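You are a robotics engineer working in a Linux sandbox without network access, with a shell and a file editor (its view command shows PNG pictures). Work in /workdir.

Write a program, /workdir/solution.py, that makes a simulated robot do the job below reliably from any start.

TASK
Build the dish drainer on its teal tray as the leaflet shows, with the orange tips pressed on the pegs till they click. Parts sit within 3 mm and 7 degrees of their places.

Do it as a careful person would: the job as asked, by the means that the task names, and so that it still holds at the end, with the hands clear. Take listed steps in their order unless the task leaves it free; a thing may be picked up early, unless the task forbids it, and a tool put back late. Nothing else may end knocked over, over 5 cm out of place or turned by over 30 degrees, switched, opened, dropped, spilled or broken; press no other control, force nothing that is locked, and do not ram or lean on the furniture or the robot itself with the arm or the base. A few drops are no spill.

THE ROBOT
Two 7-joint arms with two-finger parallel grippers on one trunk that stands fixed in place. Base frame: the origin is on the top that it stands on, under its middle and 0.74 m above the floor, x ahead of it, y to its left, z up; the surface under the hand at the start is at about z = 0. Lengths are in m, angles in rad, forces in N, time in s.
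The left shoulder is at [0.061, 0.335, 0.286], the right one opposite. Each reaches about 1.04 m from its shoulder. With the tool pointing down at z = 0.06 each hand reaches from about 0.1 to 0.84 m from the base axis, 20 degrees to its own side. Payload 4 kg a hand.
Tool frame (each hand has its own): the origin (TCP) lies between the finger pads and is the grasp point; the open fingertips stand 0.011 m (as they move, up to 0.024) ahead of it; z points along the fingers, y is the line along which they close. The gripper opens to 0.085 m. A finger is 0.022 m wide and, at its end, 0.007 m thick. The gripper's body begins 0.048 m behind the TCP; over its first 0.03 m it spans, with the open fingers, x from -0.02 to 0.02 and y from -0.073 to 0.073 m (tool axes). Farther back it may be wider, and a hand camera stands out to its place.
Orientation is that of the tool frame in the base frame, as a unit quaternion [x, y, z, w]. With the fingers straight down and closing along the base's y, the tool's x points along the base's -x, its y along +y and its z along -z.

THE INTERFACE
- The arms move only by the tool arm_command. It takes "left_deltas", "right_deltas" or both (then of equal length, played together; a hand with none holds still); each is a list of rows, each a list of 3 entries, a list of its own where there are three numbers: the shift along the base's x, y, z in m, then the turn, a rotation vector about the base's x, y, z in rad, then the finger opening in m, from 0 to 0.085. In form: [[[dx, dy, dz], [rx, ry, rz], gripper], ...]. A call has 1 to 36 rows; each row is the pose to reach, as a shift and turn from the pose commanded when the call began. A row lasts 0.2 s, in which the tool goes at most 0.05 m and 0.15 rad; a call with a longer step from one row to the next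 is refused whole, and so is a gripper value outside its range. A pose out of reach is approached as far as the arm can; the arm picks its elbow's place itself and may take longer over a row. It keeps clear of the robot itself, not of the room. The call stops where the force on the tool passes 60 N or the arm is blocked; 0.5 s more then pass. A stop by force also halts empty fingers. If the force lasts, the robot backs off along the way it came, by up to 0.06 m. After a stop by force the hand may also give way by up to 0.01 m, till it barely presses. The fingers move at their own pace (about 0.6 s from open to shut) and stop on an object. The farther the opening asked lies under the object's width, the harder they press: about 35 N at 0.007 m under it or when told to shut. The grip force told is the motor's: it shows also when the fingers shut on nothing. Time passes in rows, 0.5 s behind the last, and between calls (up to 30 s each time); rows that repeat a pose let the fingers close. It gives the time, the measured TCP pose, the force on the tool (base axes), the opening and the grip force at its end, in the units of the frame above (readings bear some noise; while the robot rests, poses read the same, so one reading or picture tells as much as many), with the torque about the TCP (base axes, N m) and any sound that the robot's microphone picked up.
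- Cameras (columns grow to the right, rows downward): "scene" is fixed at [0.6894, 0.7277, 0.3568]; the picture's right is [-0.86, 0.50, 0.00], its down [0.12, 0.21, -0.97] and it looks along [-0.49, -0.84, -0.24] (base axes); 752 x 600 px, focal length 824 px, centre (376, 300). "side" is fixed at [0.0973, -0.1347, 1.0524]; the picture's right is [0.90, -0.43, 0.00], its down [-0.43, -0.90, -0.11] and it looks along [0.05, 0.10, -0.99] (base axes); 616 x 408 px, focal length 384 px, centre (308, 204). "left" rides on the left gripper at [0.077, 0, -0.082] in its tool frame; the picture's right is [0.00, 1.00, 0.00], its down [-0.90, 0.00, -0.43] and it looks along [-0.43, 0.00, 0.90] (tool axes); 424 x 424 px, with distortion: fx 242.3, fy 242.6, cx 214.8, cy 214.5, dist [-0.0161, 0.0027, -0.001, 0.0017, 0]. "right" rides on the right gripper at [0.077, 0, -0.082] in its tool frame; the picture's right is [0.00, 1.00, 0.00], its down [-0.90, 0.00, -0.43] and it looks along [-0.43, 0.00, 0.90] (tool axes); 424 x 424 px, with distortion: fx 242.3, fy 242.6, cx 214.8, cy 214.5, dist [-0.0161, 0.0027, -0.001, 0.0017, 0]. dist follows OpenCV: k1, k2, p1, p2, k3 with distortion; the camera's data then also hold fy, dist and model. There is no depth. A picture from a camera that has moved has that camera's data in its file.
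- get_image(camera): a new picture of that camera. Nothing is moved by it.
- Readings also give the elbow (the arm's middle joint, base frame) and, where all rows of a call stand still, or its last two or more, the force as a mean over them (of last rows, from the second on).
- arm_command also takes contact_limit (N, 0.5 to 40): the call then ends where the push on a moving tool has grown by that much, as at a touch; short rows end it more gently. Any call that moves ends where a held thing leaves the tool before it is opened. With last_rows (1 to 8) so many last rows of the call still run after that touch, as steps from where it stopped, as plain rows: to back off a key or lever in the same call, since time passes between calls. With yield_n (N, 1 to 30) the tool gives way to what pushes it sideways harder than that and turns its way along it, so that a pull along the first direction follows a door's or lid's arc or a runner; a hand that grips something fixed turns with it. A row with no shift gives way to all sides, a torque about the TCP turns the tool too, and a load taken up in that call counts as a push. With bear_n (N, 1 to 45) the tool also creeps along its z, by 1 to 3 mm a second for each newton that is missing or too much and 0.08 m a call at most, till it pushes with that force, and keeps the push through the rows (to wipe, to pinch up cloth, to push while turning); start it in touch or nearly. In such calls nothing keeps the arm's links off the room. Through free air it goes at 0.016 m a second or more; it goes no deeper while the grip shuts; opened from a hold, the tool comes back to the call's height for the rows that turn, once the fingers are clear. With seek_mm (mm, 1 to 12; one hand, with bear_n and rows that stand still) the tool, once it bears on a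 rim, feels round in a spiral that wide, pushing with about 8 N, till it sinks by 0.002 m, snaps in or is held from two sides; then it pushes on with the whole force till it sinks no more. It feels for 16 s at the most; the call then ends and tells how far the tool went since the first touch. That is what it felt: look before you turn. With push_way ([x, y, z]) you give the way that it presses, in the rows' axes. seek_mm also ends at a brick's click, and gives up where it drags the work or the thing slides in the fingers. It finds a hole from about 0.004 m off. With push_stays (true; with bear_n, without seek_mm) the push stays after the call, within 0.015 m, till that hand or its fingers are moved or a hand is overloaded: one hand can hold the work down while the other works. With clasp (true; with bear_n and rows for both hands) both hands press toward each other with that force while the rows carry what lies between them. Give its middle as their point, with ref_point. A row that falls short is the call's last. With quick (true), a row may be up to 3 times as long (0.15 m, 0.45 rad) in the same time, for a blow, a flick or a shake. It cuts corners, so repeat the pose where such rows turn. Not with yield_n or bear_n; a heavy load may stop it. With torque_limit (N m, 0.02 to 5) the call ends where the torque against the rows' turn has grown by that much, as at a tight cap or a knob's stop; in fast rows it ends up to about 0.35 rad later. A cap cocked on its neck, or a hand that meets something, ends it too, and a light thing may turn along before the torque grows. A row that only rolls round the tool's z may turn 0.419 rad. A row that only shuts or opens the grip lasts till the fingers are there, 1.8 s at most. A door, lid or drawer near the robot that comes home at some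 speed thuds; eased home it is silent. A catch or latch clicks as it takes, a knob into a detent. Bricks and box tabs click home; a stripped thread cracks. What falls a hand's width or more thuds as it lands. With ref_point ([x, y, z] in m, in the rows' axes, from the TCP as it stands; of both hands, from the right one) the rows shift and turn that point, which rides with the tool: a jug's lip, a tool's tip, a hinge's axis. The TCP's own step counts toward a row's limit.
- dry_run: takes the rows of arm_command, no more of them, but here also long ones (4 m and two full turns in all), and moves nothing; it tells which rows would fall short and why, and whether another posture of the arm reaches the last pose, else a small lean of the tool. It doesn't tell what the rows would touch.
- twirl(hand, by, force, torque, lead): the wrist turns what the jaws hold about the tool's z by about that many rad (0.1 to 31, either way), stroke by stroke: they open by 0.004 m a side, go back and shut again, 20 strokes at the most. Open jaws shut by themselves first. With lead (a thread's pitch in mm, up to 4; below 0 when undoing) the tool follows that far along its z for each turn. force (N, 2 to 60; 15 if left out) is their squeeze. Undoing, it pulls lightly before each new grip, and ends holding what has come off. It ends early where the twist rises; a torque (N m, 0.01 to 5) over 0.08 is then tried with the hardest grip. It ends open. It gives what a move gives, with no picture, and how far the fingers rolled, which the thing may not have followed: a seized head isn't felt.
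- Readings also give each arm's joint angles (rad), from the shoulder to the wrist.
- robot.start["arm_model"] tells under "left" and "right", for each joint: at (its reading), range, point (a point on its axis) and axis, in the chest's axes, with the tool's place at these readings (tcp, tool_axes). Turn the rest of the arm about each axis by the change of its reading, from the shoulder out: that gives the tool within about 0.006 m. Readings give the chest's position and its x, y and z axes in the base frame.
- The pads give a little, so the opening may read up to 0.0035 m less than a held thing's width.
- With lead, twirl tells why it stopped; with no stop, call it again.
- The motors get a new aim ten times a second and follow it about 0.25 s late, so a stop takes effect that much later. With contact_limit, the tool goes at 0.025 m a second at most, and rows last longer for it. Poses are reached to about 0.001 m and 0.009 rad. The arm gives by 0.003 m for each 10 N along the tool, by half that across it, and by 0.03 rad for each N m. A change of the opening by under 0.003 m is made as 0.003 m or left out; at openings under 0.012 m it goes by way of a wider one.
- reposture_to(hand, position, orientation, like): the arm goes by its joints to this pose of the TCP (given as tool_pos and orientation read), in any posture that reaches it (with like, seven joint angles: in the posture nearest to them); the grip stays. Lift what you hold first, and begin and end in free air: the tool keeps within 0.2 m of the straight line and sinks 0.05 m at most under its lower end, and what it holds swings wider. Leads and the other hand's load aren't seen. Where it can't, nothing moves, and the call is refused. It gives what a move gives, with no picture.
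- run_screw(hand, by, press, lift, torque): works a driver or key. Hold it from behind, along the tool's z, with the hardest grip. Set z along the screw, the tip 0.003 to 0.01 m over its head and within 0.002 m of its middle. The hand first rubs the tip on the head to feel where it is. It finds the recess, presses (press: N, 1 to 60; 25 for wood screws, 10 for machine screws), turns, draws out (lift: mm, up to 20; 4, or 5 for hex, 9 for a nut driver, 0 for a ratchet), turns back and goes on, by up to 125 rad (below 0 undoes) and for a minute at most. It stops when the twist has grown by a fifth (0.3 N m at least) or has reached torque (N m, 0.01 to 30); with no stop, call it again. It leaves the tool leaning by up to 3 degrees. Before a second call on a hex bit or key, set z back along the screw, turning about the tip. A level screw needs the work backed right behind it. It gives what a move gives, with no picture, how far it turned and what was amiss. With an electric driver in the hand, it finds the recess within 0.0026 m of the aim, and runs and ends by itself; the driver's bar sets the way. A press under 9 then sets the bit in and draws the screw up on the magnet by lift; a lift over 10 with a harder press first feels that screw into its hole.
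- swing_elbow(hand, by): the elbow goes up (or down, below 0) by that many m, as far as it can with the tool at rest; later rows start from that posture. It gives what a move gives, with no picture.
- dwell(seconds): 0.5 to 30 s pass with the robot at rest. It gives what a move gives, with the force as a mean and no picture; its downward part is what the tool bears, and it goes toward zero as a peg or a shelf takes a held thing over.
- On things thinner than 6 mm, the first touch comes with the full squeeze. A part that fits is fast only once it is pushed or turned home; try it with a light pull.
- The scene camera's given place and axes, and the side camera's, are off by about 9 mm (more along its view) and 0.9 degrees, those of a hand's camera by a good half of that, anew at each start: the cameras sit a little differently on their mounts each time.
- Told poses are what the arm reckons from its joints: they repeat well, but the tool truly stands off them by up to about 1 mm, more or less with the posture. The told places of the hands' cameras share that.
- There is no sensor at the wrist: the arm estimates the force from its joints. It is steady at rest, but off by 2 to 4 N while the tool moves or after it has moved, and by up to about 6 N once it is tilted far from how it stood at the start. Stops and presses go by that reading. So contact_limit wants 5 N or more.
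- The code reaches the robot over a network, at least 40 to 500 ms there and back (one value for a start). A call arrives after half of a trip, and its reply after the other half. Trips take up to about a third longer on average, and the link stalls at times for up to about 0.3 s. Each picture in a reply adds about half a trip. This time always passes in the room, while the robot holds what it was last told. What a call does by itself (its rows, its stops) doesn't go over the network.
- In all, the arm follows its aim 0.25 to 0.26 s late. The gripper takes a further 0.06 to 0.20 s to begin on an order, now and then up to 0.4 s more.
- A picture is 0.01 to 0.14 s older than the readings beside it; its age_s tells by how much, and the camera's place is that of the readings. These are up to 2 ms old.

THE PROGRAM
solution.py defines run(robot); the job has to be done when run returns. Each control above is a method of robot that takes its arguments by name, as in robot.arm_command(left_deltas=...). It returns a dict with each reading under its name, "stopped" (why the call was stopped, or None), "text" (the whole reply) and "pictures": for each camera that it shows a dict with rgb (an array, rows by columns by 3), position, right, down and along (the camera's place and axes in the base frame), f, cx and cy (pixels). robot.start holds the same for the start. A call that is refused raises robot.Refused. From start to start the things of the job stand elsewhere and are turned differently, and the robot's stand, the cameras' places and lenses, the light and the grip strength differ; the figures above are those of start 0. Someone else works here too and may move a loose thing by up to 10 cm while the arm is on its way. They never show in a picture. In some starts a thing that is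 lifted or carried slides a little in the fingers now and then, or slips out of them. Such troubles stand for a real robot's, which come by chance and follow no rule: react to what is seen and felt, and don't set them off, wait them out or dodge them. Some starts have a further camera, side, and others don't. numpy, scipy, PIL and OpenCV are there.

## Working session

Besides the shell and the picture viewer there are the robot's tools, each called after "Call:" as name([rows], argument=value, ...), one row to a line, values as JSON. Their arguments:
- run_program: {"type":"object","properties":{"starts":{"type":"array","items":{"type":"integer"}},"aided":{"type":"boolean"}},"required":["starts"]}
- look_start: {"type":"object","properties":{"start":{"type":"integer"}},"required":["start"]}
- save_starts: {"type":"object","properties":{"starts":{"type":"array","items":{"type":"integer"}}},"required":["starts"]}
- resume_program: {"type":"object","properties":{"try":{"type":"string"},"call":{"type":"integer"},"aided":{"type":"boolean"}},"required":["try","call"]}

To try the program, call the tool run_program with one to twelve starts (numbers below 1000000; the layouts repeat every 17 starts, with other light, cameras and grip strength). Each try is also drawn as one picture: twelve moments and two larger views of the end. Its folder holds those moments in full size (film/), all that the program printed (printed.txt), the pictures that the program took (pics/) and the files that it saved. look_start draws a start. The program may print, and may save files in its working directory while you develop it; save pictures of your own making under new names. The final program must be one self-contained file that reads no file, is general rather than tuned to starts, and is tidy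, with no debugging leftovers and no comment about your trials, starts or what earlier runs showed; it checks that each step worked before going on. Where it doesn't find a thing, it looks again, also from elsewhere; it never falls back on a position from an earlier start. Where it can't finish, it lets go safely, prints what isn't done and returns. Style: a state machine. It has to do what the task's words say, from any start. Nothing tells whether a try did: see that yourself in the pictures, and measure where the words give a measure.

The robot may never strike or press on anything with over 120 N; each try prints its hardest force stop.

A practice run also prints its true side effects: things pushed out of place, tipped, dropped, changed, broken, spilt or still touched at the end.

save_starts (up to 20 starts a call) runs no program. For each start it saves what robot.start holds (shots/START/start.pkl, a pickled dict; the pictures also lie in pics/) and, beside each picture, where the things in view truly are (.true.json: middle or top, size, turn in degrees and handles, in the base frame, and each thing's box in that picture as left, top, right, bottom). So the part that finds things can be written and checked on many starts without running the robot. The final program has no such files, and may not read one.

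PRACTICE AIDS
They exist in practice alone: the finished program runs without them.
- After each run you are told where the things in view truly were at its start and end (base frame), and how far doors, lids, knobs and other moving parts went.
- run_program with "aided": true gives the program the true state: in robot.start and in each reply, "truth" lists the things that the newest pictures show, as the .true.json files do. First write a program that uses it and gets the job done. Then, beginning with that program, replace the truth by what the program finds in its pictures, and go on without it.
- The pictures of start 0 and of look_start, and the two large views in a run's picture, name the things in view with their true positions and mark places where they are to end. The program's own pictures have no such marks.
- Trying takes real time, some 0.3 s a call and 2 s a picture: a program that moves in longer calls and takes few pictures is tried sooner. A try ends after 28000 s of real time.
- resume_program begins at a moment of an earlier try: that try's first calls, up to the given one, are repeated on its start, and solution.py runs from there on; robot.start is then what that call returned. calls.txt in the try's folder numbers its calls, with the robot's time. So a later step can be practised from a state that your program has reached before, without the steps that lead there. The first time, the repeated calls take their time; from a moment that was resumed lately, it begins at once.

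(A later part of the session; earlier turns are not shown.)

```bash
cd /workdir; cat src/a_geom.py src/b_kit.py
```

```text
import dataclasses
import enum
import functools
import itertools
import math
from dataclasses import dataclass, field

import cv2
import numpy as np
from scipy.spatial.transform import Rotation

MM = 0.001
DEG = math.pi / 180
HANDS = ("left", "right")


# ---------------------------------------------------------------- poses

def shift(x=0.0, y=0.0, z=0.0):
    """4x4 translations; the arguments broadcast."""
    xyz = np.stack(np.broadcast_arrays(x, y, z), -1)
    pose = np.tile(np.eye(4), xyz.shape[:-1] + (1, 1))
    pose[..., :3, 3] = xyz
    return pose


def turn(axis, angle):
    """4x4 rotations about the axis "x", "y" or "z"."""
    i, j = {"x": (1, 2), "y": (2, 0), "z": (0, 1)}[axis]
    pose = np.tile(np.eye(4), np.shape(angle) + (1, 1))
    pose[..., i, i] = pose[..., j, j] = np.cos(angle)
    pose[..., j, i] = np.sin(angle)
    pose[..., i, j] = -np.sin(angle)
    return pose


def frame(position, rotation):
    pose = np.eye(4)
    pose[:3, :3], pose[:3, 3] = rotation, position
    return pose


def inverse(pose):
    return np.linalg.inv(pose)


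def moved(pose, points):
    """Points (n, 3) taken through one pose or a stack of poses."""
    return points @ np.swapaxes(pose[..., :3, :3], -1, -2) + pose[..., None, :3, 3]


def nudged(pose, step):
    """Poses shifted by step[:3] and turned about their own origin by step[3:], in base axes."""
    step = np.asarray(step, float)
    result = np.tile(pose, step.shape[:-1] + (1, 1))
    result[..., :3, :3] = Rotation.from_rotvec(step[..., 3:]).as_matrix() @ pose[:3, :3]
    result[..., :3, 3] += step[..., :3]
    return result


def difference(to, start):
    """The step for which nudged(start, step) is `to`."""
    spin = Rotation.from_matrix(to[:3, :3] @ start[:3, :3].T).as_rotvec()
    return np.r_[to[:3, 3] - start[:3, 3], spin]


def gap(a, b):
    """Distance and angle between two poses."""
    step = difference(a, b)
    return np.linalg.norm(step[:3]), np.linalg.norm(step[3:])


def levelled(pose):
    """The nearest pose that stands upright on the table."""
    return shift(*pose[:2, 3]) @ turn("z", math.atan2(pose[1, 0], pose[0, 0]))


def unit(vectors):
    return vectors / np.maximum(np.linalg.norm(vectors, axis=-1, keepdims=True), 1e-12)


def grid(*axes):
    """All combinations of the values on the axes, one array for each axis."""
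    return [a.ravel() for a in np.meshgrid(*axes, indexing="ij")]


TOOL_DOWN = turn("y", math.pi)



# ---------------------------------------------------------------- shapes

TEAL, PALE, GREY, PAPER, ORANGE, YELLOW, WOOD, DARK = range(8)


class Solids:
    """Boxes and cylinders (round about their z), each with a pose and half sizes."""

    def __init__(self, poses=(), halves=(), rounds=()):
        self.poses = np.reshape(poses, (-1, 4, 4))
        self.halves = np.reshape(halves, (-1, 3))
        self.rounds = np.array(rounds, bool)

    def __add__(self, other):
        return Solids(np.r_[self.poses, other.poses], np.r_[self.halves, other.halves],
                      np.r_[self.rounds, other.rounds])

    def at(self, pose):
        return Solids(pose @ self.poses, self.halves, self.rounds)

    def grown(self, by):
        return Solids(self.poses, self.halves + by, self.rounds)

    def near(self, point, within):
        keep = self.distances(point[None])[:, 0] < within
        return Solids(self.poses[keep], self.halves[keep], self.rounds[keep])

    def local(self, points):
        return (points - self.poses[:, None, :3, 3]) @ self.poses[:, :3, :3]

    def distances(self, points):
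        """Signed distance from each solid (rows) to each point (columns)."""
        local = np.abs(self.local(points))
        local[self.rounds, :, 0] = np.hypot(local[self.rounds, :, 0], local[self.rounds, :, 1])
        beyond = local - self.halves[:, None]
        beyond[self.rounds, :, 1] = -1
        return np.linalg.norm(np.maximum(beyond, 0), axis=-1) + np.minimum(beyond.max(-1), 0)

    def distance(self, points):
        return self.distances(points).min(0, initial=1.0)

    def hide(self, eye, points):
        """Which of the points lie behind or inside a solid, seen from the eye."""
        start = self.local(eye[None])
        way = self.local(points) - start + 1e-12
        middle, spread = -start / way, self.halves[:, None] / np.abs(way)
        flat = (way[..., :2] ** 2).sum(-1)
        closest = -(way[..., :2] * start[..., :2]).sum(-1) / flat
        chord = closest ** 2 + (self.halves[:, :1] ** 2 - (start[..., :2] ** 2).sum(-1)) / flat
        middle[self.rounds, :, :2] = closest[self.rounds, :, None]
        spread[self.rounds, :, :2] = np.sqrt(np.maximum(chord[self.rounds, :, None], 0))
        enter, leave = (middle - spread).max(-1), (middle + spread).min(-1)
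        return (np.maximum(enter, 0) < np.minimum(leave, 1)).any(0)

    def skin(self, spacing):
        """Points along the long edges and round the rims, for clearance tests."""
        points = []
        for pose, half, is_round in zip(self.poses, self.halves, self.rounds):
            heights = np.linspace(-1, 1, 2 + int(2 * half[2] / max(spacing, half[:2].min())))
            angle, z = grid(np.arange(8) * math.pi / 4, heights)
            across = np.c_[np.cos(angle), np.sin(angle)]
            points.append(moved(pose, np.c_[across if is_round else np.round(across), z] * half))
        return np.concatenate(points)


class Shape:
    """A rigid thing: solids that hide and collide, and edge samples that show in a picture.

    It is described in mm. An edge sample holds a point, the edge's direction, the way into the
    material (none for the side of a tube), the radius that the edge is rounded with, the colour on
    its inner side and whether it also shows where it is not part of the outline.
    """

    def __init__(self, name, colour, spacing=3.0):
        self.name, self.colour, self.spacing = name, colour, spacing
        self.solids, self.edges = Solids(), np.zeros((0, 12))

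    def skin(self):
        return self.solids.skin(10 * MM)

    def middle(self):
        return (self.skin.min(0) + self.skin.max(0)) / 2

    def solid(self, pose, half, is_round=False):
        scaled = frame(pose[:3, 3] * MM, pose[:3, :3])
        self.solids += Solids(scaled, np.multiply(half, MM), [is_round])

    def samples(self, points, along, inward=(0, 0, 0), radius=0.0, colour=None, inner=False):
        rows = np.zeros((len(points), 12))
        rows[:, :3], rows[:, 3:6], rows[:, 6:9] = points * MM, unit(along), unit(np.array(inward, float))
        rows[:, 9:] = radius * MM, self.colour if colour is None else colour, inner
        self.edges = np.r_[self.edges, rows]

    def line(self, start, end, inward=(0, 0, 0), least=1, **look):
        way = np.subtract(end, start)
        count = max(least, round(np.linalg.norm(way) / self.spacing))
        self.samples(start + np.outer((np.arange(count) + 0.5) / count, way), way, inward, **look)

    def ring(self, pose, radius, rise, **look):
        """A circle round the pose's z; its material lies above it (rise 1) or below it (rise -1)."""
        angle = np.linspace(0, 2 * math.pi, 24, endpoint=False)
        out = np.c_[np.cos(angle), np.sin(angle), 0 * angle]
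        axes = pose[:3, :3].T
        self.samples(moved(pose, out * radius), np.cross([0, 0, 1], out) @ axes, ([0, 0, rise] - out) @ axes, **look)

    def rod(self, start, end, radius, ends=(), colour=None, outline=True, inner=False):
        """A cylinder; `ends` holds -1 where its first rim shows and 1 where its last one does."""
        way = np.subtract(end, start)
        half = np.linalg.norm(way) / 2
        pose = frame(np.add(start, end) / 2, Rotation.align_vectors([way], [[0, 0, 1]])[0].as_matrix())
        self.solid(pose, (radius, radius, half), True)
        if outline:
            self.line(start, end, radius=radius, colour=colour)
            self.line(end, start, radius=radius, colour=colour)
        for side in ends:
            self.ring(pose @ shift(z=side * half), radius, -side, colour=colour, inner=inner and side > 0)

    def block(self, low, high):
        self.solid(shift(*np.add(low, high) / 2), np.subtract(high, low) / 2)

    def walls(self, middle, half, foot, top):
        """Four walls, 3 mm thick, round a rectangle."""
        for axis, side in zip(*grid([0, 1], [-1, 1])):
            way = np.eye(2)[axis]
            self.solid(shift(*(middle + side * way * np.subtract(half, 1.5)), (foot + top) / 2),
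                       (*np.where(way, 1.5, half), (top - foot) / 2))

    def outline(self, low, high, rounding=0.0, top=False):
        """The twelve edges of a box; with `top` the upper four also count inside the outline."""
        middle, half = np.add(low, high) / 2, np.subtract(high, low) / 2 - rounding
        for axis in range(3):
            for corner in zip(*grid([-1, 1], [-1, 1])):
                out, way = np.insert(corner, axis, 0), np.eye(3)[axis]
                start, end = middle + half * (out - way), middle + half * (out + way)
                self.line(start, end, -out, 6, radius=rounding, inner=top and out[2] > 0)

    def carrying(self, riders, with_edges):
        """This shape joined with others, given as (shape, pose) pairs; a filled socket shows no rim."""
        whole = Shape(self.name, self.colour)
        whole.solids, whole.edges = self.solids, self.edges
        for shape, pose in riders:
            whole.solids += shape.solids.at(pose)
            whole.edges = whole.edges[shape.solids.at(pose).distance(whole.edges[:, :3]) > 1.8 * MM]
            if with_edges:
                rows = shape.edges.copy()
                rows[:, :9] = (rows[:, :9].reshape(-1, 3) @ pose[:3, :3].T).reshape(-1, 9)
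                rows[:, :3] += pose[:3, 3]
                whole.edges = np.r_[whole.edges, rows]
        return whole


# ---------------------------------------------------------------- the kit (mm)

HOOP_SOCKETS = (-108.5, -76.5, -44.5, -12.5)
PEG_SOCKETS = ((36, 42), (96, -42), (36, -42))
RECESS = (96.5, 25.5)


def tray_shape():
    tray = Shape("tray", TEAL, 4.0)
    tray.block((-134.5, -71.5, 0), (134.5, 71.5, 14))
    tray.walls((0, 0), (134.5, 71.5), 12, 17.5)
    tray.walls(RECESS, (31, 38), 12, 26)
    tray.outline((-135, -72, 0), (135, 72, 18), rounding=1)
    sockets = [(x, y, 30, 8, 4.3) for x in HOOP_SOCKETS for y in (-40, 40)]
    for x, y, top, outer, bore in sockets + [(x, y, 34, 10.5, 6.3) for x, y in PEG_SOCKETS]:
        tray.rod((x, y, 12), (x, y, top - 1.6), outer, outline=False)
        tray.ring(shift(x, y, top - 1.6), bore, 0, colour=DARK, inner=True)
    return tray


def hoop_shape():
    hoop = Shape("hoop", PALE)
    hoop.rod((0, -19, 84.5), (0, 19, 84.5), 6.5, ends=(-1, 1), colour=GREY)
    for side in (-1, 1):
        bend = [(0, side * (25 + 15 * math.cos(a)), 69.5 + 15 * math.sin(a)) for a in np.arange(5) * math.pi / 8]
        hoop.rod((0, side * 40, 0), bend[0], 4, ends=(-1,))
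        for start, end in zip(bend, bend[1:] + [(0, side * 20, 84.5)]):
            hoop.rod(start, end, 4)
        hoop.ring(shift(0, side * 20, 84.5) @ turn("x", -side * math.pi / 2), 4, 1, inner=True)
    return hoop


def cup_shape():
    cup = Shape("cup", PALE, 4.0)
    cup.outline((-27, -34, 0), (27, 34, 78), top=True)
    cup.block((-27, -34, 0), (27, 34, 4))
    cup.walls((0, 0), (27, 34), 0, 78)
    for side in (-1, 1):
        cup.line((side * 24, -31, 78), (side * 24, 31, 78), (side, 0, -1), inner=True)
        cup.line((-24, side * 31, 78), (24, side * 31, 78), (0, side, -1), inner=True)
    return cup


def divider_shape():
    divider = Shape("divider", YELLOW)
    divider.block((-23.3, -1.7, 0), (23.3, 1.7, 76))
    divider.outline((-23.3, -1.5, 0), (23.3, 1.5, 76), top=True)
    divider.block((-13.2, -5.2, 76), (13.2, 5.2, 93.2))
    divider.outline((-14, -6, 76), (14, 6, 94), rounding=2.5)
    return divider


def peg_shape():
    peg = Shape("peg", WOOD)
    peg.rod((0, 0, 0), (0, 0, 94.5), 6, ends=(-1, 1), inner=True)
    peg.rod((0, 0, 94.5), (0, 0, 104), 4, ends=(1,), inner=True)
    return peg


def tip_shape():
    tip = Shape("tip", ORANGE, 2.0)
    tip.rod((0, 0, 0), (0, 0, 13.5), 9.5, ends=(-1, 1))
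    tip.rod((0, 0, 13.5), (0, 0, 17), 6, ends=(1,), outline=False, inner=True)
    return tip


def stand_shape(name, half_x, half_y, height):
    stand = Shape(name, WOOD, 5.0)
    stand.block((-half_x, -half_y, 0), (half_x, half_y, height))
    stand.outline((-half_x, -half_y, 0), (half_x, half_y, height), top=True)
    return stand


def leaflet_shape():
    """A page that leans back on a prop, with its foot along x."""
    leaflet = Shape("leaflet", PAPER, 10.0)
    page = shift(0, -96, 6.5) @ turn("x", 60 * DEG)
    leaflet.solid(page @ shift(0, 148, -8), (211, 152, 8))
    leaflet.block((-211, -20, 0), (211, 96, 100))
    corners = moved(page, np.array([(-211, 0, 0), (211, 0, 0), (211, 300, 0), (-211, 300, 0)], float))
    for start, end in zip(corners, np.roll(corners, -1, 0)):
        leaflet.line(start, end, corners.mean(0) - (start + end) / 2, inner=True)
    return leaflet


TRAY, HOOP, CUP, DIVIDER, PEG, TIP, LEAFLET = (
    make() for make in (tray_shape, hoop_shape, cup_shape, divider_shape, peg_shape, tip_shape, leaflet_shape))
WALL = Shape("wall", PALE)
WALL.block((0, -1000, 0), (200, 1000, 1000))
HOOP_STAND = stand_shape("hoop stand", 75, 52, 26)
PEG_STAND = stand_shape("peg stand", 32, 90, 28)
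STOCK = {
    HOOP_STAND: [(HOOP, shift(x * MM, 0, 8 * MM)) for x in (-60, -20, 20, 60)],
    PEG_STAND: [(DIVIDER, shift(0, 66 * MM, 8 * MM))] + [(PEG, shift(0, y * MM, 8 * MM)) for y in (20, -24, -68)],
}
```

```bash
cd /workdir; cat src/c_arm.py src/d_vision.py
```

```text
# ---------------------------------------------------------------- the arms

SHOULDER = {"left": np.array([0.06, 0.33, 0.286]), "right": np.array([0.06, -0.33, 0.286])}
UPPER_ARM, FOREARM, WRIST_TO_TOOL = 0.4208, 0.3143, 0.3095
# Postures keep the elbow on top: azimuth, shoulder, elbow, forearm roll, wrist bend, wrist roll.
POSTURE_LOW = np.array([-2.6, -0.7, 0.45, -1.8, 0.35, -2.7])
POSTURE_HIGH = np.array([2.6, 1.6, 2.47, 1.8, 1.9, 2.7])
CAMERA_ON_TOOL = shift(0.077, 0, -0.082) @ turn("y", -25.4 * DEG) @ turn("z", 90 * DEG)


def posture_for(hand, tool):
    """Inverse kinematics for one tool pose or a stack of them."""
    wrist = tool[..., :3, 3] - WRIST_TO_TOOL * tool[..., :3, 2] - SHOULDER[hand]
    span = np.linalg.norm(wrist, axis=-1)
    cosine = (span ** 2 - UPPER_ARM ** 2 - FOREARM ** 2) / (2 * UPPER_ARM * FOREARM)
    elbow = np.arccos(np.clip(cosine, -1, 1))
    azimuth = np.arctan2(wrist[..., 1], wrist[..., 0])
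    shoulder = np.arccos(wrist[..., 2] / span) - np.arctan2(
        FOREARM * np.sin(elbow), UPPER_ARM + FOREARM * np.cos(elbow))
    m = turn("y", -shoulder - elbow) @ turn("z", -azimuth) @ tool @ turn("z", math.pi)
    return np.stack([azimuth, shoulder, elbow, np.arctan2(m[..., 1, 2], m[..., 0, 2]),
                     np.arccos(np.clip(m[..., 2, 2], -1, 1)), np.arctan2(m[..., 2, 1], -m[..., 2, 0])], -1)


def tool_for(hand, posture):
    """Forward kinematics for one posture or a stack of them."""
    azimuth, shoulder, elbow, roll, bend, wrist = np.moveaxis(posture, -1, 0)
    return (shift(*SHOULDER[hand]) @ turn("z", azimuth) @ turn("y", shoulder) @ shift(z=UPPER_ARM)
            @ turn("y", elbow) @ shift(z=FOREARM) @ turn("z", roll) @ turn("y", bend)
            @ turn("z", wrist + math.pi) @ shift(z=WRIST_TO_TOOL))


def joint_room(hand, tool):
    """How far (rad) the tightest joint stays from its limit; below 0 is out of reach."""
    posture = posture_for(hand, tool)
    return np.minimum(posture - POSTURE_LOW, POSTURE_HIGH - posture).min(-1)


def joint_angles(hand, posture):
    """The seven joint readings that belong to a posture."""
    side = 1 if hand == "left" else -1
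    azimuth, shoulder, elbow, roll, bend, wrist = posture
    return [-side * azimuth, shoulder, 0.0, elbow, side * roll, bend, side * wrist]


def straight(start, end, stride=0.04, swing=0.13):
    """Row poses along the straight line from start to end."""
    distance, angle = gap(end, start)
    count = max(1, math.ceil(max(distance / stride, angle / swing)))
    return list(nudged(start, np.outer(np.arange(1, count + 1) / count, difference(end, start))))


def sweep(hand, start, end):
    """Row poses from start to end that change the posture evenly, and so stay in reach."""
    first, last = posture_for(hand, start), posture_for(hand, end)
    share = np.linspace(0, 1, 41)
    fine = tool_for(hand, first + np.outer(share, last - first))
    lengths = np.linalg.norm(np.diff(fine[:, :3, 3], axis=0), axis=1)
    angles = Rotation.from_matrix(fine[1:, :3, :3] @ np.swapaxes(fine[:-1, :3, :3], 1, 2)).magnitude()
    rows = np.r_[0, np.cumsum(np.maximum(lengths / 0.04, angles / 0.135) + 1e-9)]
    share = np.interp(np.linspace(0, rows[-1], math.ceil(rows[-1]) + 1)[1:], rows, share)
    return list(tool_for(hand, first + np.outer(share, last - first)))



def fingertip(width):
    """How far the fingertips stand ahead of the tool's origin at an opening."""
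    return math.sqrt(0.057 ** 2 - (width / 2 - 0.0054) ** 2) - 0.0323


@functools.lru_cache(maxsize=None)
def hand_solids(opening_mm):
    """Fingers, palm, camera and wrist in the tool's frame."""
    hand = Shape("hand", DARK)
    face, end = opening_mm / 2, fingertip(opening_mm * MM) / MM
    curl = 0.8 * (1 - opening_mm / 85)
    inner, outer = (face + 7.7, end - 44.5), (face + 25.7, end - 51)
    knuckle = (30.6 + 31.7 * math.cos(curl - 0.12), -83.5 + 31.7 * math.sin(curl - 0.12))
    links = [((face + 3.7, end - 3.7), (face + 3.7, end - 38), 11, 3.7),
             ((face + 9, end - 23), (face + 10, end - 45), 11, 4),
             (inner, outer, 13.5, 6.5), ((13.2, -77.5), inner, 19.5, 6.5),
             (knuckle, outer, 13.5, 6), ((30.6, -83.5), knuckle, 13.5, 7)]
    for side in (-1, 1):
        for (y0, z0), (y1, z1), wide, thick in links:
            pose = shift(0, side * (y0 + y1) / 2, (z0 + z1) / 2) @ turn("x", math.atan2(side * (y0 - y1), z1 - z0))
            hand.solid(pose, (wide, thick, math.hypot(y1 - y0, z1 - z0) / 2 + thick))
    hand.block((-30, -38, -90), (30, 38, -64))
    hand.rod((0, 0, -90), (0, 0, -355), 46)
    hand.block((-75, -25, -130), (-30, 25, -80))
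    hand.block((40, -45, -185), (75, 45, -145))
    return hand.solids


CAMERA_SOLIDS = Solids(CAMERA_ON_TOOL @ shift(z=-0.012), (0.017, 0.017, 0.017), [False])


# ---------------------------------------------------------------- pictures

POLARITY = {TEAL: 2 * unit(np.array([-1.0, 0.7, 0.3])), DARK: unit(np.array([-1.0, -1.0, -1.0]))}
PIXEL_ERROR = 1.0
CHANCE = 0.25
WORKSPACE = ((-0.1, 0.76), (-0.72, 0.72))


def ramp(value, zero, one):
    return np.clip((value - zero) / (one - zero), 0, 1)


def pick(image, pixels):
    """The image's values at subpixel places."""
    flat = pixels.reshape(-1, pixels.shape[-2], 2).astype(np.float32)
    values = cv2.remap(image, flat, None, cv2.INTER_LINEAR, borderMode=cv2.BORDER_REPLICATE)
    return values.reshape(pixels.shape[:-1] + image.shape[2:])


def colour_maps(image):
    """For each pixel, how well it suits each colour of the kit, judged against the table's wood."""
    logs = np.log(image + 6)
    tone = np.dstack([logs[..., 0] - logs[..., 1], logs[..., 2] - logs[..., 1], logs.mean(-1)])
    wooden = (tone[..., 0] > 0.05) & (tone[..., 1] < -0.12) & (tone[..., 1] > -0.9) & (tone[..., 2] > 3.8)
    table = np.median(tone[wooden], 0) if wooden.sum() > 500 else np.array([0.25, -0.35, 4.8])
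    red, blue, light = np.moveaxis(tone - table, -1, 0)
    maps = {
        TEAL: ramp(red, -0.25, -0.5),
        PALE: ramp(red, -0.6, -0.45) * ramp(red, 0.2, 0.08) * ramp(blue, -0.7, -0.4) * ramp(light, -1.2, -0.7),
        GREY: ramp(red, -0.6, -0.45) * ramp(red, 0.05, -0.08) * ramp(blue, -0.1, 0.08) * ramp(light, 0.3, 0),
        PAPER: ramp(red, -0.6, -0.45) * ramp(red, 0.03, -0.06) * ramp(light, -0.5, -0.2),
        ORANGE: ramp(red, 0.15, 0.35),
        YELLOW: ramp(blue, -0.3, -0.6) * ramp(red, 0.4, 0.25),
        WOOD: ramp(np.abs(red), 0.35, 0.2) * ramp(np.abs(blue), 0.55, 0.35) * ramp(light, -1.8, -1.3),
        DARK: ramp(light, -0.3, -0.8),
    }
    return np.array([maps[colour] for colour in sorted(maps)], np.float32), math.exp(table[2])


@dataclass
class Mount:
    """How a hand's camera differs from what the robot tells: shift, turn and focal length."""
    error: np.ndarray = field(default_factory=lambda: np.zeros(7))


class View:
    """One undistorted picture with its camera and the hand that shows in it."""

    def __init__(self, picture, mount, width):
        axes = Rotation.from_matrix(np.c_[picture["right"], picture["down"], picture["along"]]).as_matrix()
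        self.told, self.mount = frame(picture["position"], axes), mount
        self.focal = np.array([picture["f"], picture.get("fy", picture["f"])])
        self.centre = np.array([picture["cx"], picture["cy"]]) - 0.5
        self.tool = self.told @ inverse(CAMERA_ON_TOOL)
        self.hand = hand_solids(round(max(width, 0) / MM)).at(self.tool)
        rgb = np.asarray(picture["rgb"], np.float32)
        self.size = np.array(rgb.shape[1::-1])
        lens = frame([0, 0, 0], np.r_[np.c_[np.diag(self.focal), self.centre], [[0, 0, 1]]])[:3, :3]
        places = cv2.initUndistortRectifyMap(lens, np.array(picture.get("dist", np.zeros(5)), float), None, lens,
                                             rgb.shape[1::-1], cv2.CV_32FC1)
        rgb = np.maximum(cv2.remap(rgb, *places, cv2.INTER_CUBIC, borderMode=cv2.BORDER_REPLICATE), 0)
        soft = cv2.GaussianBlur(rgb, (0, 0), 0.8)
        self.colours, brightness = colour_maps(soft)
        self.sharp, self.soft = cv2.GaussianBlur(rgb, (0, 0), 0.5) / brightness, soft / brightness

    def camera(self, error=None):
        error = self.mount.error if error is None else error
        return self.told @ nudged(np.eye(4), error[:6])

    def project(self, pose, points, error=None):
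        """Pixels of points of a thing at a pose, or at each of a stack of poses."""
        error = self.mount.error if error is None else error
        seen = moved(inverse(self.camera(error)) @ pose, points)
        return seen[..., :2] / np.maximum(seen[..., 2:], 0.01) * self.focal * (1 + error[6]) + self.centre

    def inside(self, pixels, border=4):
        return ((pixels > border) & (pixels < self.size - 1 - border)).all(-1)

    def on_level(self, pixels, height):
        """Where the rays of these pixels meet a level plane."""
        camera = self.camera()
        flat = (pixels - self.centre) / (self.focal * (1 + self.mount.error[6]))
        rays = np.c_[flat, np.ones(len(flat))] @ camera[:3, :3].T
        return camera[:3, 3] + rays * (height - camera[2, 3]) / np.minimum(rays[:, 2:], -1e-3)

    def suits(self, colours, pixels):
        """How well the picture suits the colour of each sample (last axis) at these pixels."""
        stacked = np.clip(pixels, 0, self.size - 1) + np.c_[0 * colours, colours * self.size[1]]
        return pick(self.colours.reshape(-1, self.size[0]), stacked)


# ---------------------------------------------------------------- finding shapes in pictures

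@dataclass
class Trace:
    """The edge samples of a shape that show in a view, with their outward normals in the picture."""
    view: View
    points: np.ndarray
    normals: np.ndarray
    colours: np.ndarray
    weights: np.ndarray
    lengths: np.ndarray
    leniency: float  # what an edge of the wrong colour still counts; the fingers shade what they hold

    def suits(self, pixels):
        return self.leniency + (1 - self.leniency) * self.view.suits(self.colours, pixels)


def trace(view, shape, pose, others, thinning=1):
    rows = shape.edges[::thinning]
    eye = (inverse(pose) @ view.camera())[:3, 3]
    sight = unit(rows[:, :3] - eye)
    across = np.cross(rows[:, 3:6], sight)
    foreshortening = np.linalg.norm(across, axis=1)
    across, inward = unit(across), rows[:, 6:9]
    lean = (across * inward).sum(1)
    out = np.where(lean[:, None] > 0, -across, across)
    points = rows[:, :3] + rows[:, 9:10] * out
    in_outline = np.abs(lean) >= 0.7 * np.linalg.norm(inward, axis=1)
    pixels = view.project(pose, points)
    keep = (in_outline | (rows[:, 11] > 0)) & (foreshortening > 0.08) & view.inside(pixels)
    keep[keep] = ~shape.solids.grown(-0.4 * MM).hide(eye, points[keep])
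    from_hand = view.hand.distance(moved(pose, rows[::8, :3] + rows[::8, 9:10] * out[::8])).min()
    blockers = view.hand.grown(-MM if from_hand < 8 * MM else MM) + others
    keep[keep] = ~blockers.hide(view.camera()[:3, 3], moved(pose, points[keep]))
    points, pixels = points[keep], pixels[keep]
    along = view.project(pose, points + MM * rows[keep, 3:6]) - pixels
    normals = unit(along[:, ::-1] * [1, -1])
    normals *= np.sign((normals * (view.project(pose, points + MM * out[keep]) - pixels)).sum(1))[:, None]
    lengths, worth = np.linalg.norm(along, axis=1), np.where(in_outline[keep] | (rows[keep, 10] == DARK), 1, 0.6)
    return Trace(view, points, normals, rows[keep, 10].astype(int), np.minimum(lengths, 1) * worth, lengths * worth,
                 0.6 if from_hand < 3 * MM else 0.15)


def strength(step, colours):
    """The size of a colour step from outside to inside, with its sign where that is known."""
    size = np.sqrt((step ** 2).sum(-1))
    for colour, way in POLARITY.items():
        size = np.where(colours == colour, np.maximum(step @ way, 0), size)
    return size


def support(traces, poses, slack):
    """For each pose, the share of the edges that have their contrast within `slack` pixels."""
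    total, weight = np.zeros(len(poses)), 10.0
    for t in traces:
        if len(t.points):
            pixels = t.view.project(poses, t.points)
            inner, outer = pixels - slack * t.normals, pixels + slack * t.normals
            step = strength(pick(t.view.soft, inner) - pick(t.view.soft, outer), t.colours) ** 2
            total += (step / (step + 0.22 ** 2) * t.suits(inner) * t.view.inside(pixels, 0)) @ t.weights
            weight += t.weights.sum()
    return total / weight


def measure(t, pose, reach):
    """Where each edge truly lies along its normal, and how clear it is (0 to 1)."""
    pixels = t.view.project(pose, t.points)
    offsets = np.arange(-reach - 1, reach + 1.01, 0.5)
    places = pixels + offsets[:, None, None] * t.normals
    sideways = t.normals[:, ::-1] * [1, -1] * np.where(t.colours == DARK, 0.3, 0.9)[:, None]
    profile = sum(pick(t.view.sharp, places + k * sideways) for k in (-1, 0, 1)) / 3
    step = strength(profile[:-2] - profile[2:], t.colours)
    before, peak, after = step[:-2], step[1:-1], step[2:]
    suits = t.suits(places[2:-2] - np.where(t.colours == TEAL, 2.5, 1.5)[:, None] * t.normals)
    merit = peak * suits * ((peak >= before) & (peak >= after))
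    best = np.argmax(merit * np.exp(-(offsets[2:-2, None] / reach) ** 2), 0), np.arange(len(pixels))
    bend = np.maximum(2 * peak[best] - before[best] - after[best], 1e-6)
    offset = offsets[2:-2][best[0]] + np.clip(0.25 * (after[best] - before[best]) / bend, -0.25, 0.25)
    clear = peak[best] ** 2 / (peak[best] ** 2 + 0.07 ** 2) * suits[best] * (merit[best] > 0)
    return pixels + offset[:, None] * t.normals, clear


def solve(misses, start, spread, weights, tolerance):
    """Robust least squares for parameters whose prior is 0 +- spread."""
    values = start.copy()
    for _ in range(4):
        miss = misses(values)
        slope = np.stack([misses(values + 0.01 * spread * way) - miss for way in np.eye(len(values))], 1) / 0.01
        trust = weights / (1 + (miss / tolerance) ** 2) / PIXEL_ERROR ** 2
        information = slope.T @ (trust[:, None] * slope) + np.eye(len(values))
        values = values - spread * np.linalg.solve(information, slope.T @ (trust * miss) + values / spread)
    return values


@dataclass
class Fit:
    pose: np.ndarray
    quality: float  # the share of the edges in view that lie where they should
    shown: float  # how much edge is in view
    evidence: float = 0.0  # the length of edge that is found beyond what chance would give


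def spread_of(shift_mm, turn_deg):
    return np.r_[np.multiply(shift_mm, MM * np.ones(3)), np.multiply(turn_deg, DEG * np.ones(3))]


def fit(shape, pose, views, others, spread, pivot=None):
    """The pose near `pose` that suits the views; `spread` is its doubt about the `pivot` frame."""
    pivot = pose if pivot is None else pivot
    from_pivot = inverse(pivot) @ pose
    others = others.near(pose[:3, 3], 0.35)
    random = np.random.default_rng(0)

    def posed(step):
        return pivot @ nudged(np.eye(4), step) @ from_pivot

    def roughed(step, rounds):
        for scale, slack in rounds:
            steps = step + np.r_[np.zeros((1, 6)), random.normal(size=(400, 6))] * scale * spread
            traces = [trace(view, shape, posed(step), others, 2) for view in views]
            step = steps[np.argmax(support(traces, posed(steps), slack) - 0.004 * ((steps / spread) ** 2).sum(1))]
        return step

    def refined(step):
        for reach in (3, 2, 2):
            traces = [t for t in (trace(view, shape, posed(step), others) for view in views) if len(t.points)]
            if not traces:
                return -np.inf, Fit(pose, 0.0, 0.0)
            found = [measure(t, posed(step), reach) for t in traces]
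            clear = np.concatenate([c * t.weights for t, (_, c) in zip(traces, found)])

            def misses(values):
                at = posed(values)
                return np.concatenate([((t.view.project(at, t.points) - places) * t.normals).sum(1)
                                       for t, (places, _) in zip(traces, found)])

            step = solve(misses, step, spread, clear, reach / 3)
        weights, lengths = np.concatenate([(t.weights, t.lengths) for t in traces], 1)
        hits = np.concatenate([c for _, c in found]) * np.exp(-(misses(step) / 1.2) ** 2)
        result = Fit(posed(step), hits @ weights / (weights.sum() + 5), weights.sum(), (hits - CHANCE) @ lengths)
        return result.evidence - 0.004 * lengths.sum() * ((step / spread) ** 2).sum(), result

    schedules = ([], [(0.6, 2.2), (0.25, 1.6)], [(1.2, 3.0), (0.5, 2.2), (0.2, 1.6)], [(1.6, 3.0), (0.6, 2.2), (0.2, 1.6)])
    return max((refined(roughed(np.zeros(6), rounds)) for rounds in schedules), key=lambda pair: pair[0])[1]


def patches(views, others, colour, height, size, count):
    """Places on a level plane where the views agree on a patch of a colour, about `size` across."""
    if not views:
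        return []
    cell = min(size / 4, 15 * MM)
    xs, ys = np.arange(*WORKSPACE[0], cell), np.arange(*WORKSPACE[1], cell)
    points = np.c_[(*grid(xs, ys), np.full(len(xs) * len(ys), height))]
    pixels = [view.project(np.eye(4), points).reshape(len(xs), len(ys), 2) for view in views]
    seen = np.array([view.inside(places).ravel() for view, places in zip(views, pixels)])
    values = seen * [pick(view.colours[colour], places).ravel() for view, places in zip(views, pixels)]
    coloured = values.max(0) > 0.5
    for view, shows in zip(views, seen):
        for batch in np.array_split(np.flatnonzero(shows & coloured), 4):
            shows[batch] = ~(view.hand.grown(2 * MM) + others).hide(view.camera()[:3, 3], points[batch])
    level = ((values * seen).sum(0) / (seen.sum(0) + 0.3)).reshape(len(xs), len(ys)) ** 2
    level = cv2.GaussianBlur(level, (0, 0), size / cell / 4) - cv2.GaussianBlur(level, (0, 0), size / cell)
    peaks = np.flatnonzero((level >= cv2.dilate(level, np.ones((5, 5)))) & (level > 0.015))
    return points[peaks[np.argsort(-level.ravel()[peaks])][:count]]


def best_views(views, shape, pose, others, count):
    shown = np.array([trace(view, shape, pose, others, 4).weights.sum() for view in views])
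    return [views[i] for i in np.argsort(-shown)[:count] if shown[i] > 0]


def search(shape, guesses, radius, views, others, spread, count):
    """Up to `count` different fits, best first, of a shape that lies within `radius` of a guessed pose.

    The guesses come as one stack of poses for each place.
    """
    stride = max(3 * MM, radius / 9)
    offsets = np.arange(-radius, radius + MM, stride)
    shifts, thinning, ranked = shift(*grid(offsets, offsets)), 1 + len(shape.edges) // 200, []
    for stack in guesses:
        near = others.near(stack[0, :3, 3], 0.3)
        clear = best_views(views, shape, stack[0], near, 4)
        for guess in stack:
            traces = [trace(view, shape, guess, near, thinning) for view in clear[:3]]
            merit = support(traces, shifts @ guess, 1.3 + stride / (4 * MM))
            ranked.append((merit.max(), shifts[np.argmax(merit)] @ guess, clear))
    tried, fits, middle = [], [], shape.edges[None, :, :3].mean(1)
    for _, pose, clear in sorted(ranked, key=lambda entry: -entry[0]):
        if len(tried) < count and all(gap(pose, other)[0] > 15 * MM or gap(pose, other)[1] > 0.3 for other in tried):
            tried.append(pose)
            fits.append(fit(shape, pose, clear, others, spread, frame(moved(pose, middle)[0], np.eye(3))))
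    return sorted(fits, key=lambda found: -found.quality)


def calibrate(shape, pose, views):
    """Sets the views' common mount from a shape that lies flat on the table; gives the shape's pose."""
    mount, nothing, pose = views[0].mount, Solids(), levelled(pose)
    poses = [fit(shape, pose, [view], nothing, spread_of((9, 9, 7), (1, 1, 2.5))).pose for view in views]
    spread = np.r_[spread_of(5, 0.6), 0.008, 0.03, 0.03, 0.2]
    values = np.r_[mount.error, np.zeros(3)]

    def posed(values):
        return pose @ shift(*values[7:9]) @ turn("z", values[9])

    for tolerance in (10, 2, 0.7, 0.7):
        traces = [trace(view, shape, own, nothing) for view, own in zip(views, poses)]
        found = [measure(t, own, 2) for t, own in zip(traces, poses)]

        def misses(values):
            return np.concatenate([((t.view.project(posed(values), t.points, values[:7]) - places) * t.normals).sum(1)
                                   for t, (places, _) in zip(traces, found)])

        clear = np.concatenate([c * t.weights for t, (_, c) in zip(traces, found)])
        values = solve(misses, values, spread, 0.2 * clear, tolerance)
        if tolerance <= 2:
            mount.error, poses = values[:7], [posed(values)] * len(views)
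    return Fit(posed(values), clear @ np.exp(-(misses(values) / 1.2) ** 2) / sum(t.weights.sum() for t in traces), 1.0)
```

```bash
cd /workdir; cat src/e_plan.py src/f_rig.py
```

```text
# ---------------------------------------------------------------- things, and what the leaflet asks for

@dataclass(frozen=True)
class Grip:
    """A way to pinch a part (mm, degrees): the point, the yaws of the jaws and the width there."""
    point: tuple
    yaws: tuple
    width: float
    lines: str  # the part's axes that lie flat on the pads: one for a rod, two for a face
    bites: tuple  # how far the fingertips may reach past the point, best first
    cost: float = 0.0

    def pinch(self, grasp):
        """The frame on the part, at the point, with its y across the pads and its z as upright as that allows."""
        across = unit(grasp[:3, 1] * [axis not in self.lines for axis in "xyz"])
        forward = unit(np.cross(across, [0, 0, 1]))
        return frame(np.multiply(self.point, MM), np.c_[forward, across, np.cross(forward, across)])

    def settled(self, grasp):
        """The nearest tool pose on the part in which the pads lie flat on it."""
        pinch = self.pinch(grasp)
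        local = inverse(pinch) @ grasp
        local = frame([0, 0, 0], Rotation.align_vectors([[0, 1, 0]], [local[:3, 1]])[0].as_matrix()) @ local
        return pinch @ shift(y=-local[1, 3]) @ local

    def play(self, sliding):
        """How much the part may shift and turn between the pads, in the frame of the pinch."""
        roll, spin = {"y": (3, 0.5), "z": (0.3, 3)}.get(self.lines, (0.5, 1))
        return spread_of((1.2, 0.4, 5 if sliding else 1), (roll * (1 + sliding), 7 if sliding else 1.5, spin))


@dataclass(frozen=True)
class Kind:
    """How a shape is looked for and handled (mm, degrees)."""
    mark: tuple  # the middle of a patch that shows from above
    colour: int
    patch: float  # how wide that patch is
    doubt: float  # how far from the mark it may seem to lie
    sure: float  # from this quality on, a fit that was searched for counts
    turns: int  # in so many equal turns about its z the shape looks the same
    rests: tuple = ()  # how it may lie on the table: axis, degrees, and the cost of leaving it so
    grips: tuple = ()


ALL_ROUND = tuple(range(0, 360, 15))
KINDS = {
    TRAY: Kind((0, 0, 18), TEAL, 200, 72, 0.25, 1),
    HOOP_STAND: Kind((0, 0, 94), GREY, 20, 70, 0.36, 2),
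    PEG_STAND: Kind((0, 66, 92), YELLOW, 25, 15, 0.33, 1),
    HOOP: Kind((0, 0, 84.5), GREY, 20, 18, 0.4, 2, (("y", 88, 0), ("y", -88, 0), ("z", 0, 30)), (
        Grip((0, 0, 84.5), (90, 270), 13, "y", (12, 8, 4)),
        *(Grip((0, side * 40, z), ALL_ROUND, 8, "z", (6, 2, -2, -5), cost) for side in (-1, 1) for z, cost in ((58, 4), (25, 6))))),
    CUP: Kind((0, 0, 70), GREY, 70, 24, 0.48, 2,
              (("z", 0, 0), ("y", 90, 3), ("y", -90, 3), ("x", 90, 3), ("x", -90, 3), ("x", 180, math.inf)), (
        *(Grip((0, 0, z), (90, 270), 54, "yz", (12,), cost) for z, cost in ((62, 0), (45, 2), (22, 3))),
        *(Grip((0, 0, z), (0, 180), 68, "xz", (12,), cost) for z, cost in ((62, 0.3), (45, 2.3), (22, 3.3))))),
    DIVIDER: Kind((0, 0, 60), YELLOW, 40, 24, 0.45, 2, (("x", 87, 0), ("x", -87, 0), ("z", 0, 30)), (
        Grip((0, 0, 86), (0, 180), 12, "xz", (7,)), Grip((0, 0, 86), (90, 270), 28, "yz", (6, 3, 0, -3), 3),
        Grip((0, 0, 40), (90, 270), 46.6, "z", (6, 2, -2), 6))),
    PEG: Kind((0, 0, 52), WOOD, 20, 24, 0.4, 24, (("y", 90, 0), ("z", 0, 8)), tuple(
        Grip((0, 0, z), ALL_ROUND, 12, "z", (12, 6, 2, -2), cost) for z, cost in ((82, 0), (55, 3), (20, 4)))),
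    TIP: Kind((0, 0, 9), ORANGE, 19, 6, 0.4, 24, (("z", 0, 0), ("y", 90, 3), ("y", 180, math.inf)), (
        Grip((0, 0, 8), ALL_ROUND, 19, "z", (5.5, 4, 2.5, 1, -0.5, -2)),)),
}


@dataclass(eq=False)
class Body:
    """A thing on the table. On a host it has a seat there, and moves along with it."""
    shape: Shape
    pose: np.ndarray
    host: "Body" = None
    seat: np.ndarray = None


@dataclass(eq=False)
class Slot:
    """Where a part belongs: its seat on the part in another slot, and how deep it goes in."""
    name: str
    shape: Shape
    base: "Slot" = None
    seat: np.ndarray = None
    depth: float = 0.0
    part: Body = None
    setbacks: int = 0


def leaflet_slots():
    """The leaflet's steps in their order, the tray first."""
    tray = Slot("tray", TRAY)
    hoops = [Slot(f"hoop {i + 1}", HOOP, tray, shift(x * MM, 0, 14 * MM), 16 * MM) for i, x in enumerate(HOOP_SOCKETS)]
    cup = Slot("cutlery cup", CUP, tray, shift(RECESS[0] * MM, RECESS[1] * MM, 14 * MM), 12 * MM)
    divider = Slot("divider", DIVIDER, cup, shift(z=4 * MM), 74 * MM)
    pegs = [Slot(f"peg {i + 1}", PEG, tray, shift(x * MM, y * MM, 14 * MM), 20 * MM) for i, (x, y) in enumerate(PEG_SOCKETS)]
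    tips = [Slot(f"tip {i + 1}", TIP, peg, shift(z=94.5 * MM), 10.5 * MM) for i, peg in enumerate(pegs)]
    return [tray, *hoops, cup, divider, *pegs, *tips]


def fixed_solids():
    """The robot's own camera post and the feet of its arms."""
    robot = Shape("robot", DARK)
    robot.rod((0, 0, 0), (0, 0, 90), 48)
    robot.block((-80, -28, 70), (72, 28, 125))
    robot.rod((0, 0, 100), (-150, 0, 800), 25)
    for side in (-1, 1):
        robot.rod((60, side * 330, 0), (60, side * 330, 350), 55)
    return robot.solids


ROBOT_SOLIDS = fixed_solids()


# ---------------------------------------------------------------- planning

CRUISE = 0.14  # what travels stays over this height, above every part
TAKING_PLAY, LEAVING_PLAY = 14 * MM, 9 * MM  # the jaws open this much wider than a part
LEANS = np.radians([0, 8, 16, 23, 30, 37, 45, 53, 60, 68, *range(75, 300, 15), *range(-60, 0, 10)])


@functools.lru_cache(maxsize=None)
def hand_skin(opening_mm):
    return (hand_solids(opening_mm) + CAMERA_SOLIDS).skin(7 * MM)


def clearance(points, poses, obstacles):
    """The least distance from the obstacles of points that ride through the poses."""
    least = 1.0
    for pose in poses:
        world = moved(pose, points)
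        low = world[world[:, 2] < 0.13]
        near = obstacles.near(pose[:3, 3], 0.3)
        tall = near.poses[:, 2, 3] + near.halves.max(1) > 0.125
        least = min(least, Solids(near.poses[tall], near.halves[tall], near.rounds[tall]).distance(world).min(),
                    near.near(pose[:3, 3], 0.16).distance(low).min(initial=1.0))
    return least


def lifted(pose, points, level=CRUISE):
    """The pose raised till the points that ride on it are all over a level."""
    return shift(z=max(0.0, level - moved(pose, points)[:, 2].min())) @ pose


def route(hand, start, goal, points, obstacles, lowest=CRUISE):
    """Row poses up, across and down that keep the riding points clear, or None."""
    for level in np.arange(lowest, 0.45, 0.04):
        up, over = lifted(start, points, level), lifted(goal, points, level)
        across = sweep(hand, up, over)
        enough = min(0.025, clearance(points, [up, over], obstacles)) - MM
        if clearance(points, across, obstacles) > enough and moved(np.array(across), points)[..., 2].min() > lowest - 0.008:
            return straight(start, up) + [up] + across + [over] + straight(over, goal)
    return None


def reach_cost(hand, tools):
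    """How awkward the tool poses are for an arm; infinite where it can't take them."""
    room = joint_room(hand, tools)
    beyond = np.maximum(tools[..., 1, 3] * (-1 if hand == "left" else 1) - 0.1, 0)
    return np.where(room < 0, np.inf, 6 * np.maximum(0.14 - room, 0) + 10 * beyond)


def room_cost(tool, opening, width, obstacles):
    """How tight it is for the hand to come straight down to a pose and work its jaws there."""
    wide, shut = hand_skin(round(opening / MM)), hand_skin(round(width / MM))
    if moved(tool, shut)[:, 2].min() < 2 * MM:
        return np.inf
    gap_left = clearance(wide, shift(z=np.array([0, 0.015, 0.04, 0.09])) @ tool, obstacles)
    return np.inf if gap_left < 1.5 * MM else 2.5 * max(1 - gap_left / 0.012, 0) ** 2 + max(1 - gap_left / 0.03, 0) / 3


@dataclass
class Plan:
    """One part's way: the tool's pose on the part, and how the part is to end."""
    hand: str
    part: Body
    grip: Grip
    grasp: np.ndarray
    ending: np.ndarray  # its turn in the seat or, where it is only put aside, its pose on the table
    cost: float
    aside: bool
    jams: int = 0

    @property
    def width(self):
        return self.grip.width * MM

    def resembles(self, other):
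        distance, angle = gap(self.grasp, other.grasp)
        return self.hand == other.hand and self.part is other.part and distance < 0.02 and angle < 0.45


@functools.lru_cache(maxsize=None)
def grasps_of(shape):
    """Every tool pose on a shape, with its grip and its cost."""
    rows = []
    for grip in KINDS[shape].grips:
        yaw, lean, bite = grid(np.radians(grip.yaws), LEANS, np.array(grip.bites) * MM)
        poses = (shift(*np.multiply(grip.point, MM)) @ turn("z", yaw) @ turn("y", -lean) @ TOOL_DOWN
                 @ shift(z=bite - fingertip(grip.width * MM)))
        rows += zip(poses, itertools.repeat(grip), grip.cost + (bite.max() - bite) * 80)
    return [np.array(column) for column in zip(*rows)]


def working_cost(hand, tools):
    """How awkward it is to come down to these tool poses; the camera sees best when it leans down."""
    pitch, roll = np.arctan2(-tools[..., 2, 0], -tools[..., 2, 2]), np.abs(tools[..., 2, 1])
    cost = reach_cost(hand, tools) + reach_cost(hand, shift(z=0.12) @ tools) / 2 + np.maximum(0.8 * pitch, -3 * pitch)
    return np.where((np.abs(pitch) > 72 * DEG) | (roll > 0.6), np.inf, cost + 3 * roll)


def plans_for(part, seat, obstacles, hand_costs, held=None):
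    """Ways to bring a part to a seat, or with no seat to a free place of the table, best first.

    With `held` (grasp, grip) the part is in the hand already.
    """
    grasps, grips, costs = (np.array([value]) for value in (*held, 0.0)) if held else grasps_of(part.shape)
    if seat is None:
        endings, ending_costs = free_places(part, obstacles)
    else:
        endings, ending_costs = turn("z", np.linspace(0, 2 * math.pi, KINDS[part.shape].turns, endpoint=False)), 0
        costs = costs + 10 * np.maximum(np.arccos(np.clip(-grasps[:, 2, 2], -1, 1)) - 35 * DEG, 0)
    picks, targets, options, known = part.pose @ grasps, endings if seat is None else seat @ endings, [], {}
    for hand, hand_cost in hand_costs.items():
        taking = hand_cost + costs + (0 if held else working_cost(hand, picks))
        for g in np.flatnonzero(np.isfinite(taking)):
            puts = targets @ grasps[g]
            travel = np.abs(posture_for(hand, puts) - posture_for(hand, picks[g])).sum(-1)
            total = taking[g] + 0.06 * travel + working_cost(hand, puts) + ending_costs
            options += [(total[e], hand, g, e) for e in np.flatnonzero(np.isfinite(total))]

    def room(tool, grip, play):
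        key = (np.round(tool, 4) + 0.0).tobytes()
        if key not in known:
            known[key] = room_cost(tool, grip.width * MM + play, grip.width * MM, obstacles)
        return known[key]

    waiting = []
    for cost, hand, g, e in sorted(options, key=lambda option: option[0]):
        while waiting and waiting[0].cost <= cost:
            yield waiting.pop(0)
        cost += 0 if held else room(picks[g], grips[g], TAKING_PLAY)
        cost += room(targets[e] @ grasps[g], grips[g], LEAVING_PLAY) if np.isfinite(cost) else 0
        if np.isfinite(cost):
            waiting.append(Plan(hand, part, grips[g], grasps[g], endings[e], cost, seat is None))
            waiting.sort(key=lambda plan: plan.cost)
    yield from waiting


def rests(shape):
    """The ways in which a shape rests on a level, with its middle over the origin, and what each costs."""
    for axis, degrees, cost in KINDS[shape].rests:
        pose = turn(axis, degrees * DEG) @ shift(*-shape.middle)
        yield shift(z=-moved(pose, shape.skin)[:, 2].min()) @ pose, cost


def free_places(part, obstacles):
    """Poses in which a part may be put on the clearest spots of the table, and their costs."""
    spots = np.c_[(*grid(np.arange(0.14, 0.5, 0.02), np.arange(-0.34, 0.35, 0.02), [0.0]),)]
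    room = np.minimum(obstacles.distance(spots + [0, 0, 0.015]), 0.09) - 0.03 * np.linalg.norm(spots - part.pose[:3, 3], axis=1)
    poses, costs = [], []
    for _ in range(4):
        spot = spots[np.argmax(room)]
        room[np.linalg.norm(spots - spot, axis=1) < 0.14] = -1
        for (rest, cost), yaw in itertools.product(rests(part.shape), np.radians(ALL_ROUND[::2])):
            poses.append(shift(*spot) @ turn("z", yaw) @ rest)
            costs.append(cost if clearance(part.shape.skin, poses[-1:], obstacles) > 6 * MM else np.inf)
    return np.array(poses), np.array(costs)


def way_round(part, seat, obstacles, asides):
    """Of plans that put a part aside, the one from which it is best brought to its seat; or None."""
    rated, fruitful = {}, 0
    for plan in asides:
        if plan.ending.tobytes() not in rated:
            onward = next(plans_for(Body(part.shape, plan.ending), seat, obstacles, dict.fromkeys(HANDS, 0)), None)
            rated[plan.ending.tobytes()] = dataclasses.replace(plan, cost=plan.cost + (onward.cost + 1 if onward else 40))
            fruitful += onward is not None
            if fruitful > 3 or len(rated) > 30:
                break
    return min(rated.values(), key=lambda plan: plan.cost, default=None)


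def looking_at(target, distance, yaw, slant):
    """Tool poses whose camera sees a point from a distance, `slant` off the vertical, above the fingers."""
    camera = (shift(*target) @ turn("z", yaw) @ turn("y", -slant) @ shift(z=distance) @ turn("y", -0.15)
              @ TOOL_DOWN @ turn("z", 90 * DEG))
    return camera @ inverse(CAMERA_ON_TOOL)


def viewpoints(hand, start, points, obstacles, target, distance, slants, count, lowest=CRUISE, along=(0, 0, 0)):
    """Up to `count` clear tool poses that see a point from different sides, in a short order.

    Those are preferred that look along the line given by `along`.
    """
    yaw, slant = grid(np.radians(ALL_ROUND), np.radians(slants))
    tools = looking_at(target, distance, yaw, slant)
    travel = np.abs(posture_for(hand, tools) - posture_for(hand, start)).sum(-1)
    costs = reach_cost(hand, tools) + 0.1 * travel - 4 * np.abs((tools @ CAMERA_ON_TOOL)[:, :3, 2] @ along)
    costs += 4 * obstacles.hide(np.array(target, float), (tools @ CAMERA_ON_TOOL)[:, :3, 3])
    costs[moved(tools, points)[..., 2].min(-1) < lowest] = np.inf
    chosen = []
    while len(chosen) < count and np.isfinite(costs.min()):
        best = np.argmin(costs)
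        costs[best] = np.inf
        if clearance(points, tools[best][None], obstacles) > 0.03:
            chosen.append(tools[best])
            costs += 3 * np.exp(4 * (np.cos(yaw - yaw[best]) - 1)) + 0.2 * (slant == slant[best])
    chosen.sort(key=lambda tool: posture_for(hand, tool)[-1])
    rolls = [abs(posture_for(hand, tool)[-1] - posture_for(hand, start)[-1]) for tool in chosen]
    return chosen if not chosen or rolls[0] <= rolls[-1] else chosen[::-1]


def parking(hand):
    side = 1 if hand == "left" else -1
    return shift(0.24, side * 0.56, 0.35) @ turn("z", -side * 100 * DEG) @ TOOL_DOWN


# ---------------------------------------------------------------- the robot

class Rig:
    """The robot's controls and readings, in terms of poses."""

    def __init__(self, robot):
        self.robot, self.reading, self.heard = robot, robot.start, []
        self.mounts = {hand: Mount() for hand in HANDS}
        self.openings = dict.fromkeys(HANDS, 0.085)

    def note(self, reply):
        self.reading = reply
        self.heard.append(str(reply.get("heard") or ""))

    @property
    def clock(self):
        return self.reading["clock"]

    def tool(self, hand):
        return frame(self.reading[f"{hand}_tool_pos"], Rotation.from_quat(self.reading[f"{hand}_orientation"]).as_matrix())

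    def width(self, hand):
        return self.reading[f"{hand}_width"]

    def force(self, hand):
        return np.array(self.reading[f"{hand}_force"])

    def arm(self, hand):
        """The solids of an arm as it stands, with its hand."""
        tool, elbow, links = self.tool(hand), np.array(self.reading[f"{hand}_elbow"]), Shape("arm", PALE)
        for joint in (SHOULDER[hand], tool[:3, 3] - WRIST_TO_TOOL * tool[:3, 2]):
            links.rod(joint / MM, elbow / MM, 50, outline=False)
        return links.solids + (hand_solids(round(max(self.width(hand), 0) / MM)) + CAMERA_SOLIDS).at(tool)

    def rows(self, hand, poses):
        steps = [difference(pose, self.tool(hand)) for pose in poses]
        return {f"{hand}_deltas": [[step[:3].tolist(), step[3:].tolist(), float(self.openings[hand])] for step in steps]}

    def play(self, hand, poses, **options):
        """Runs through the poses; tells whether the tool got to the last one."""
        for first in range(0, len(poses), 20):
            batch = poses[first:first + 20]
            self.note(self.robot.arm_command(**self.rows(hand, batch), **options))
            distance, angle = gap(self.tool(hand), batch[-1])
            if self.reading["stopped"] or distance > 6 * MM or angle > 0.05:
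                return False
        return True

    def line(self, hand, goal, stride=0.04, **options):
        return self.play(hand, straight(self.tool(hand), goal, stride) + [goal], **options)

    def jaws(self, hand, opening):
        self.openings[hand] = opening
        self.play(hand, [self.tool(hand)] * 2)

    def unload(self, hand):
        """Takes back the push with which the arm bears down."""
        push = self.force(hand)[2]
        if push > 4:
            self.line(hand, shift(z=0.3 * MM * (push - 2)) @ self.tool(hand))

    def reposture(self, hand, goal):
        self.note(self.robot.reposture_to(
            hand=hand, position=goal[:3, 3].tolist(), orientation=Rotation.from_matrix(goal[:3, :3]).as_quat().tolist(),
            like=[float(angle) for angle in joint_angles(hand, posture_for(hand, goal))]))

    def look(self, hand):
        reply = self.robot.get_image(camera=hand)
        self.heard.append(str(reply.get("heard") or ""))
        return View(reply["pictures"][hand], self.mounts[hand], self.width(hand))
```

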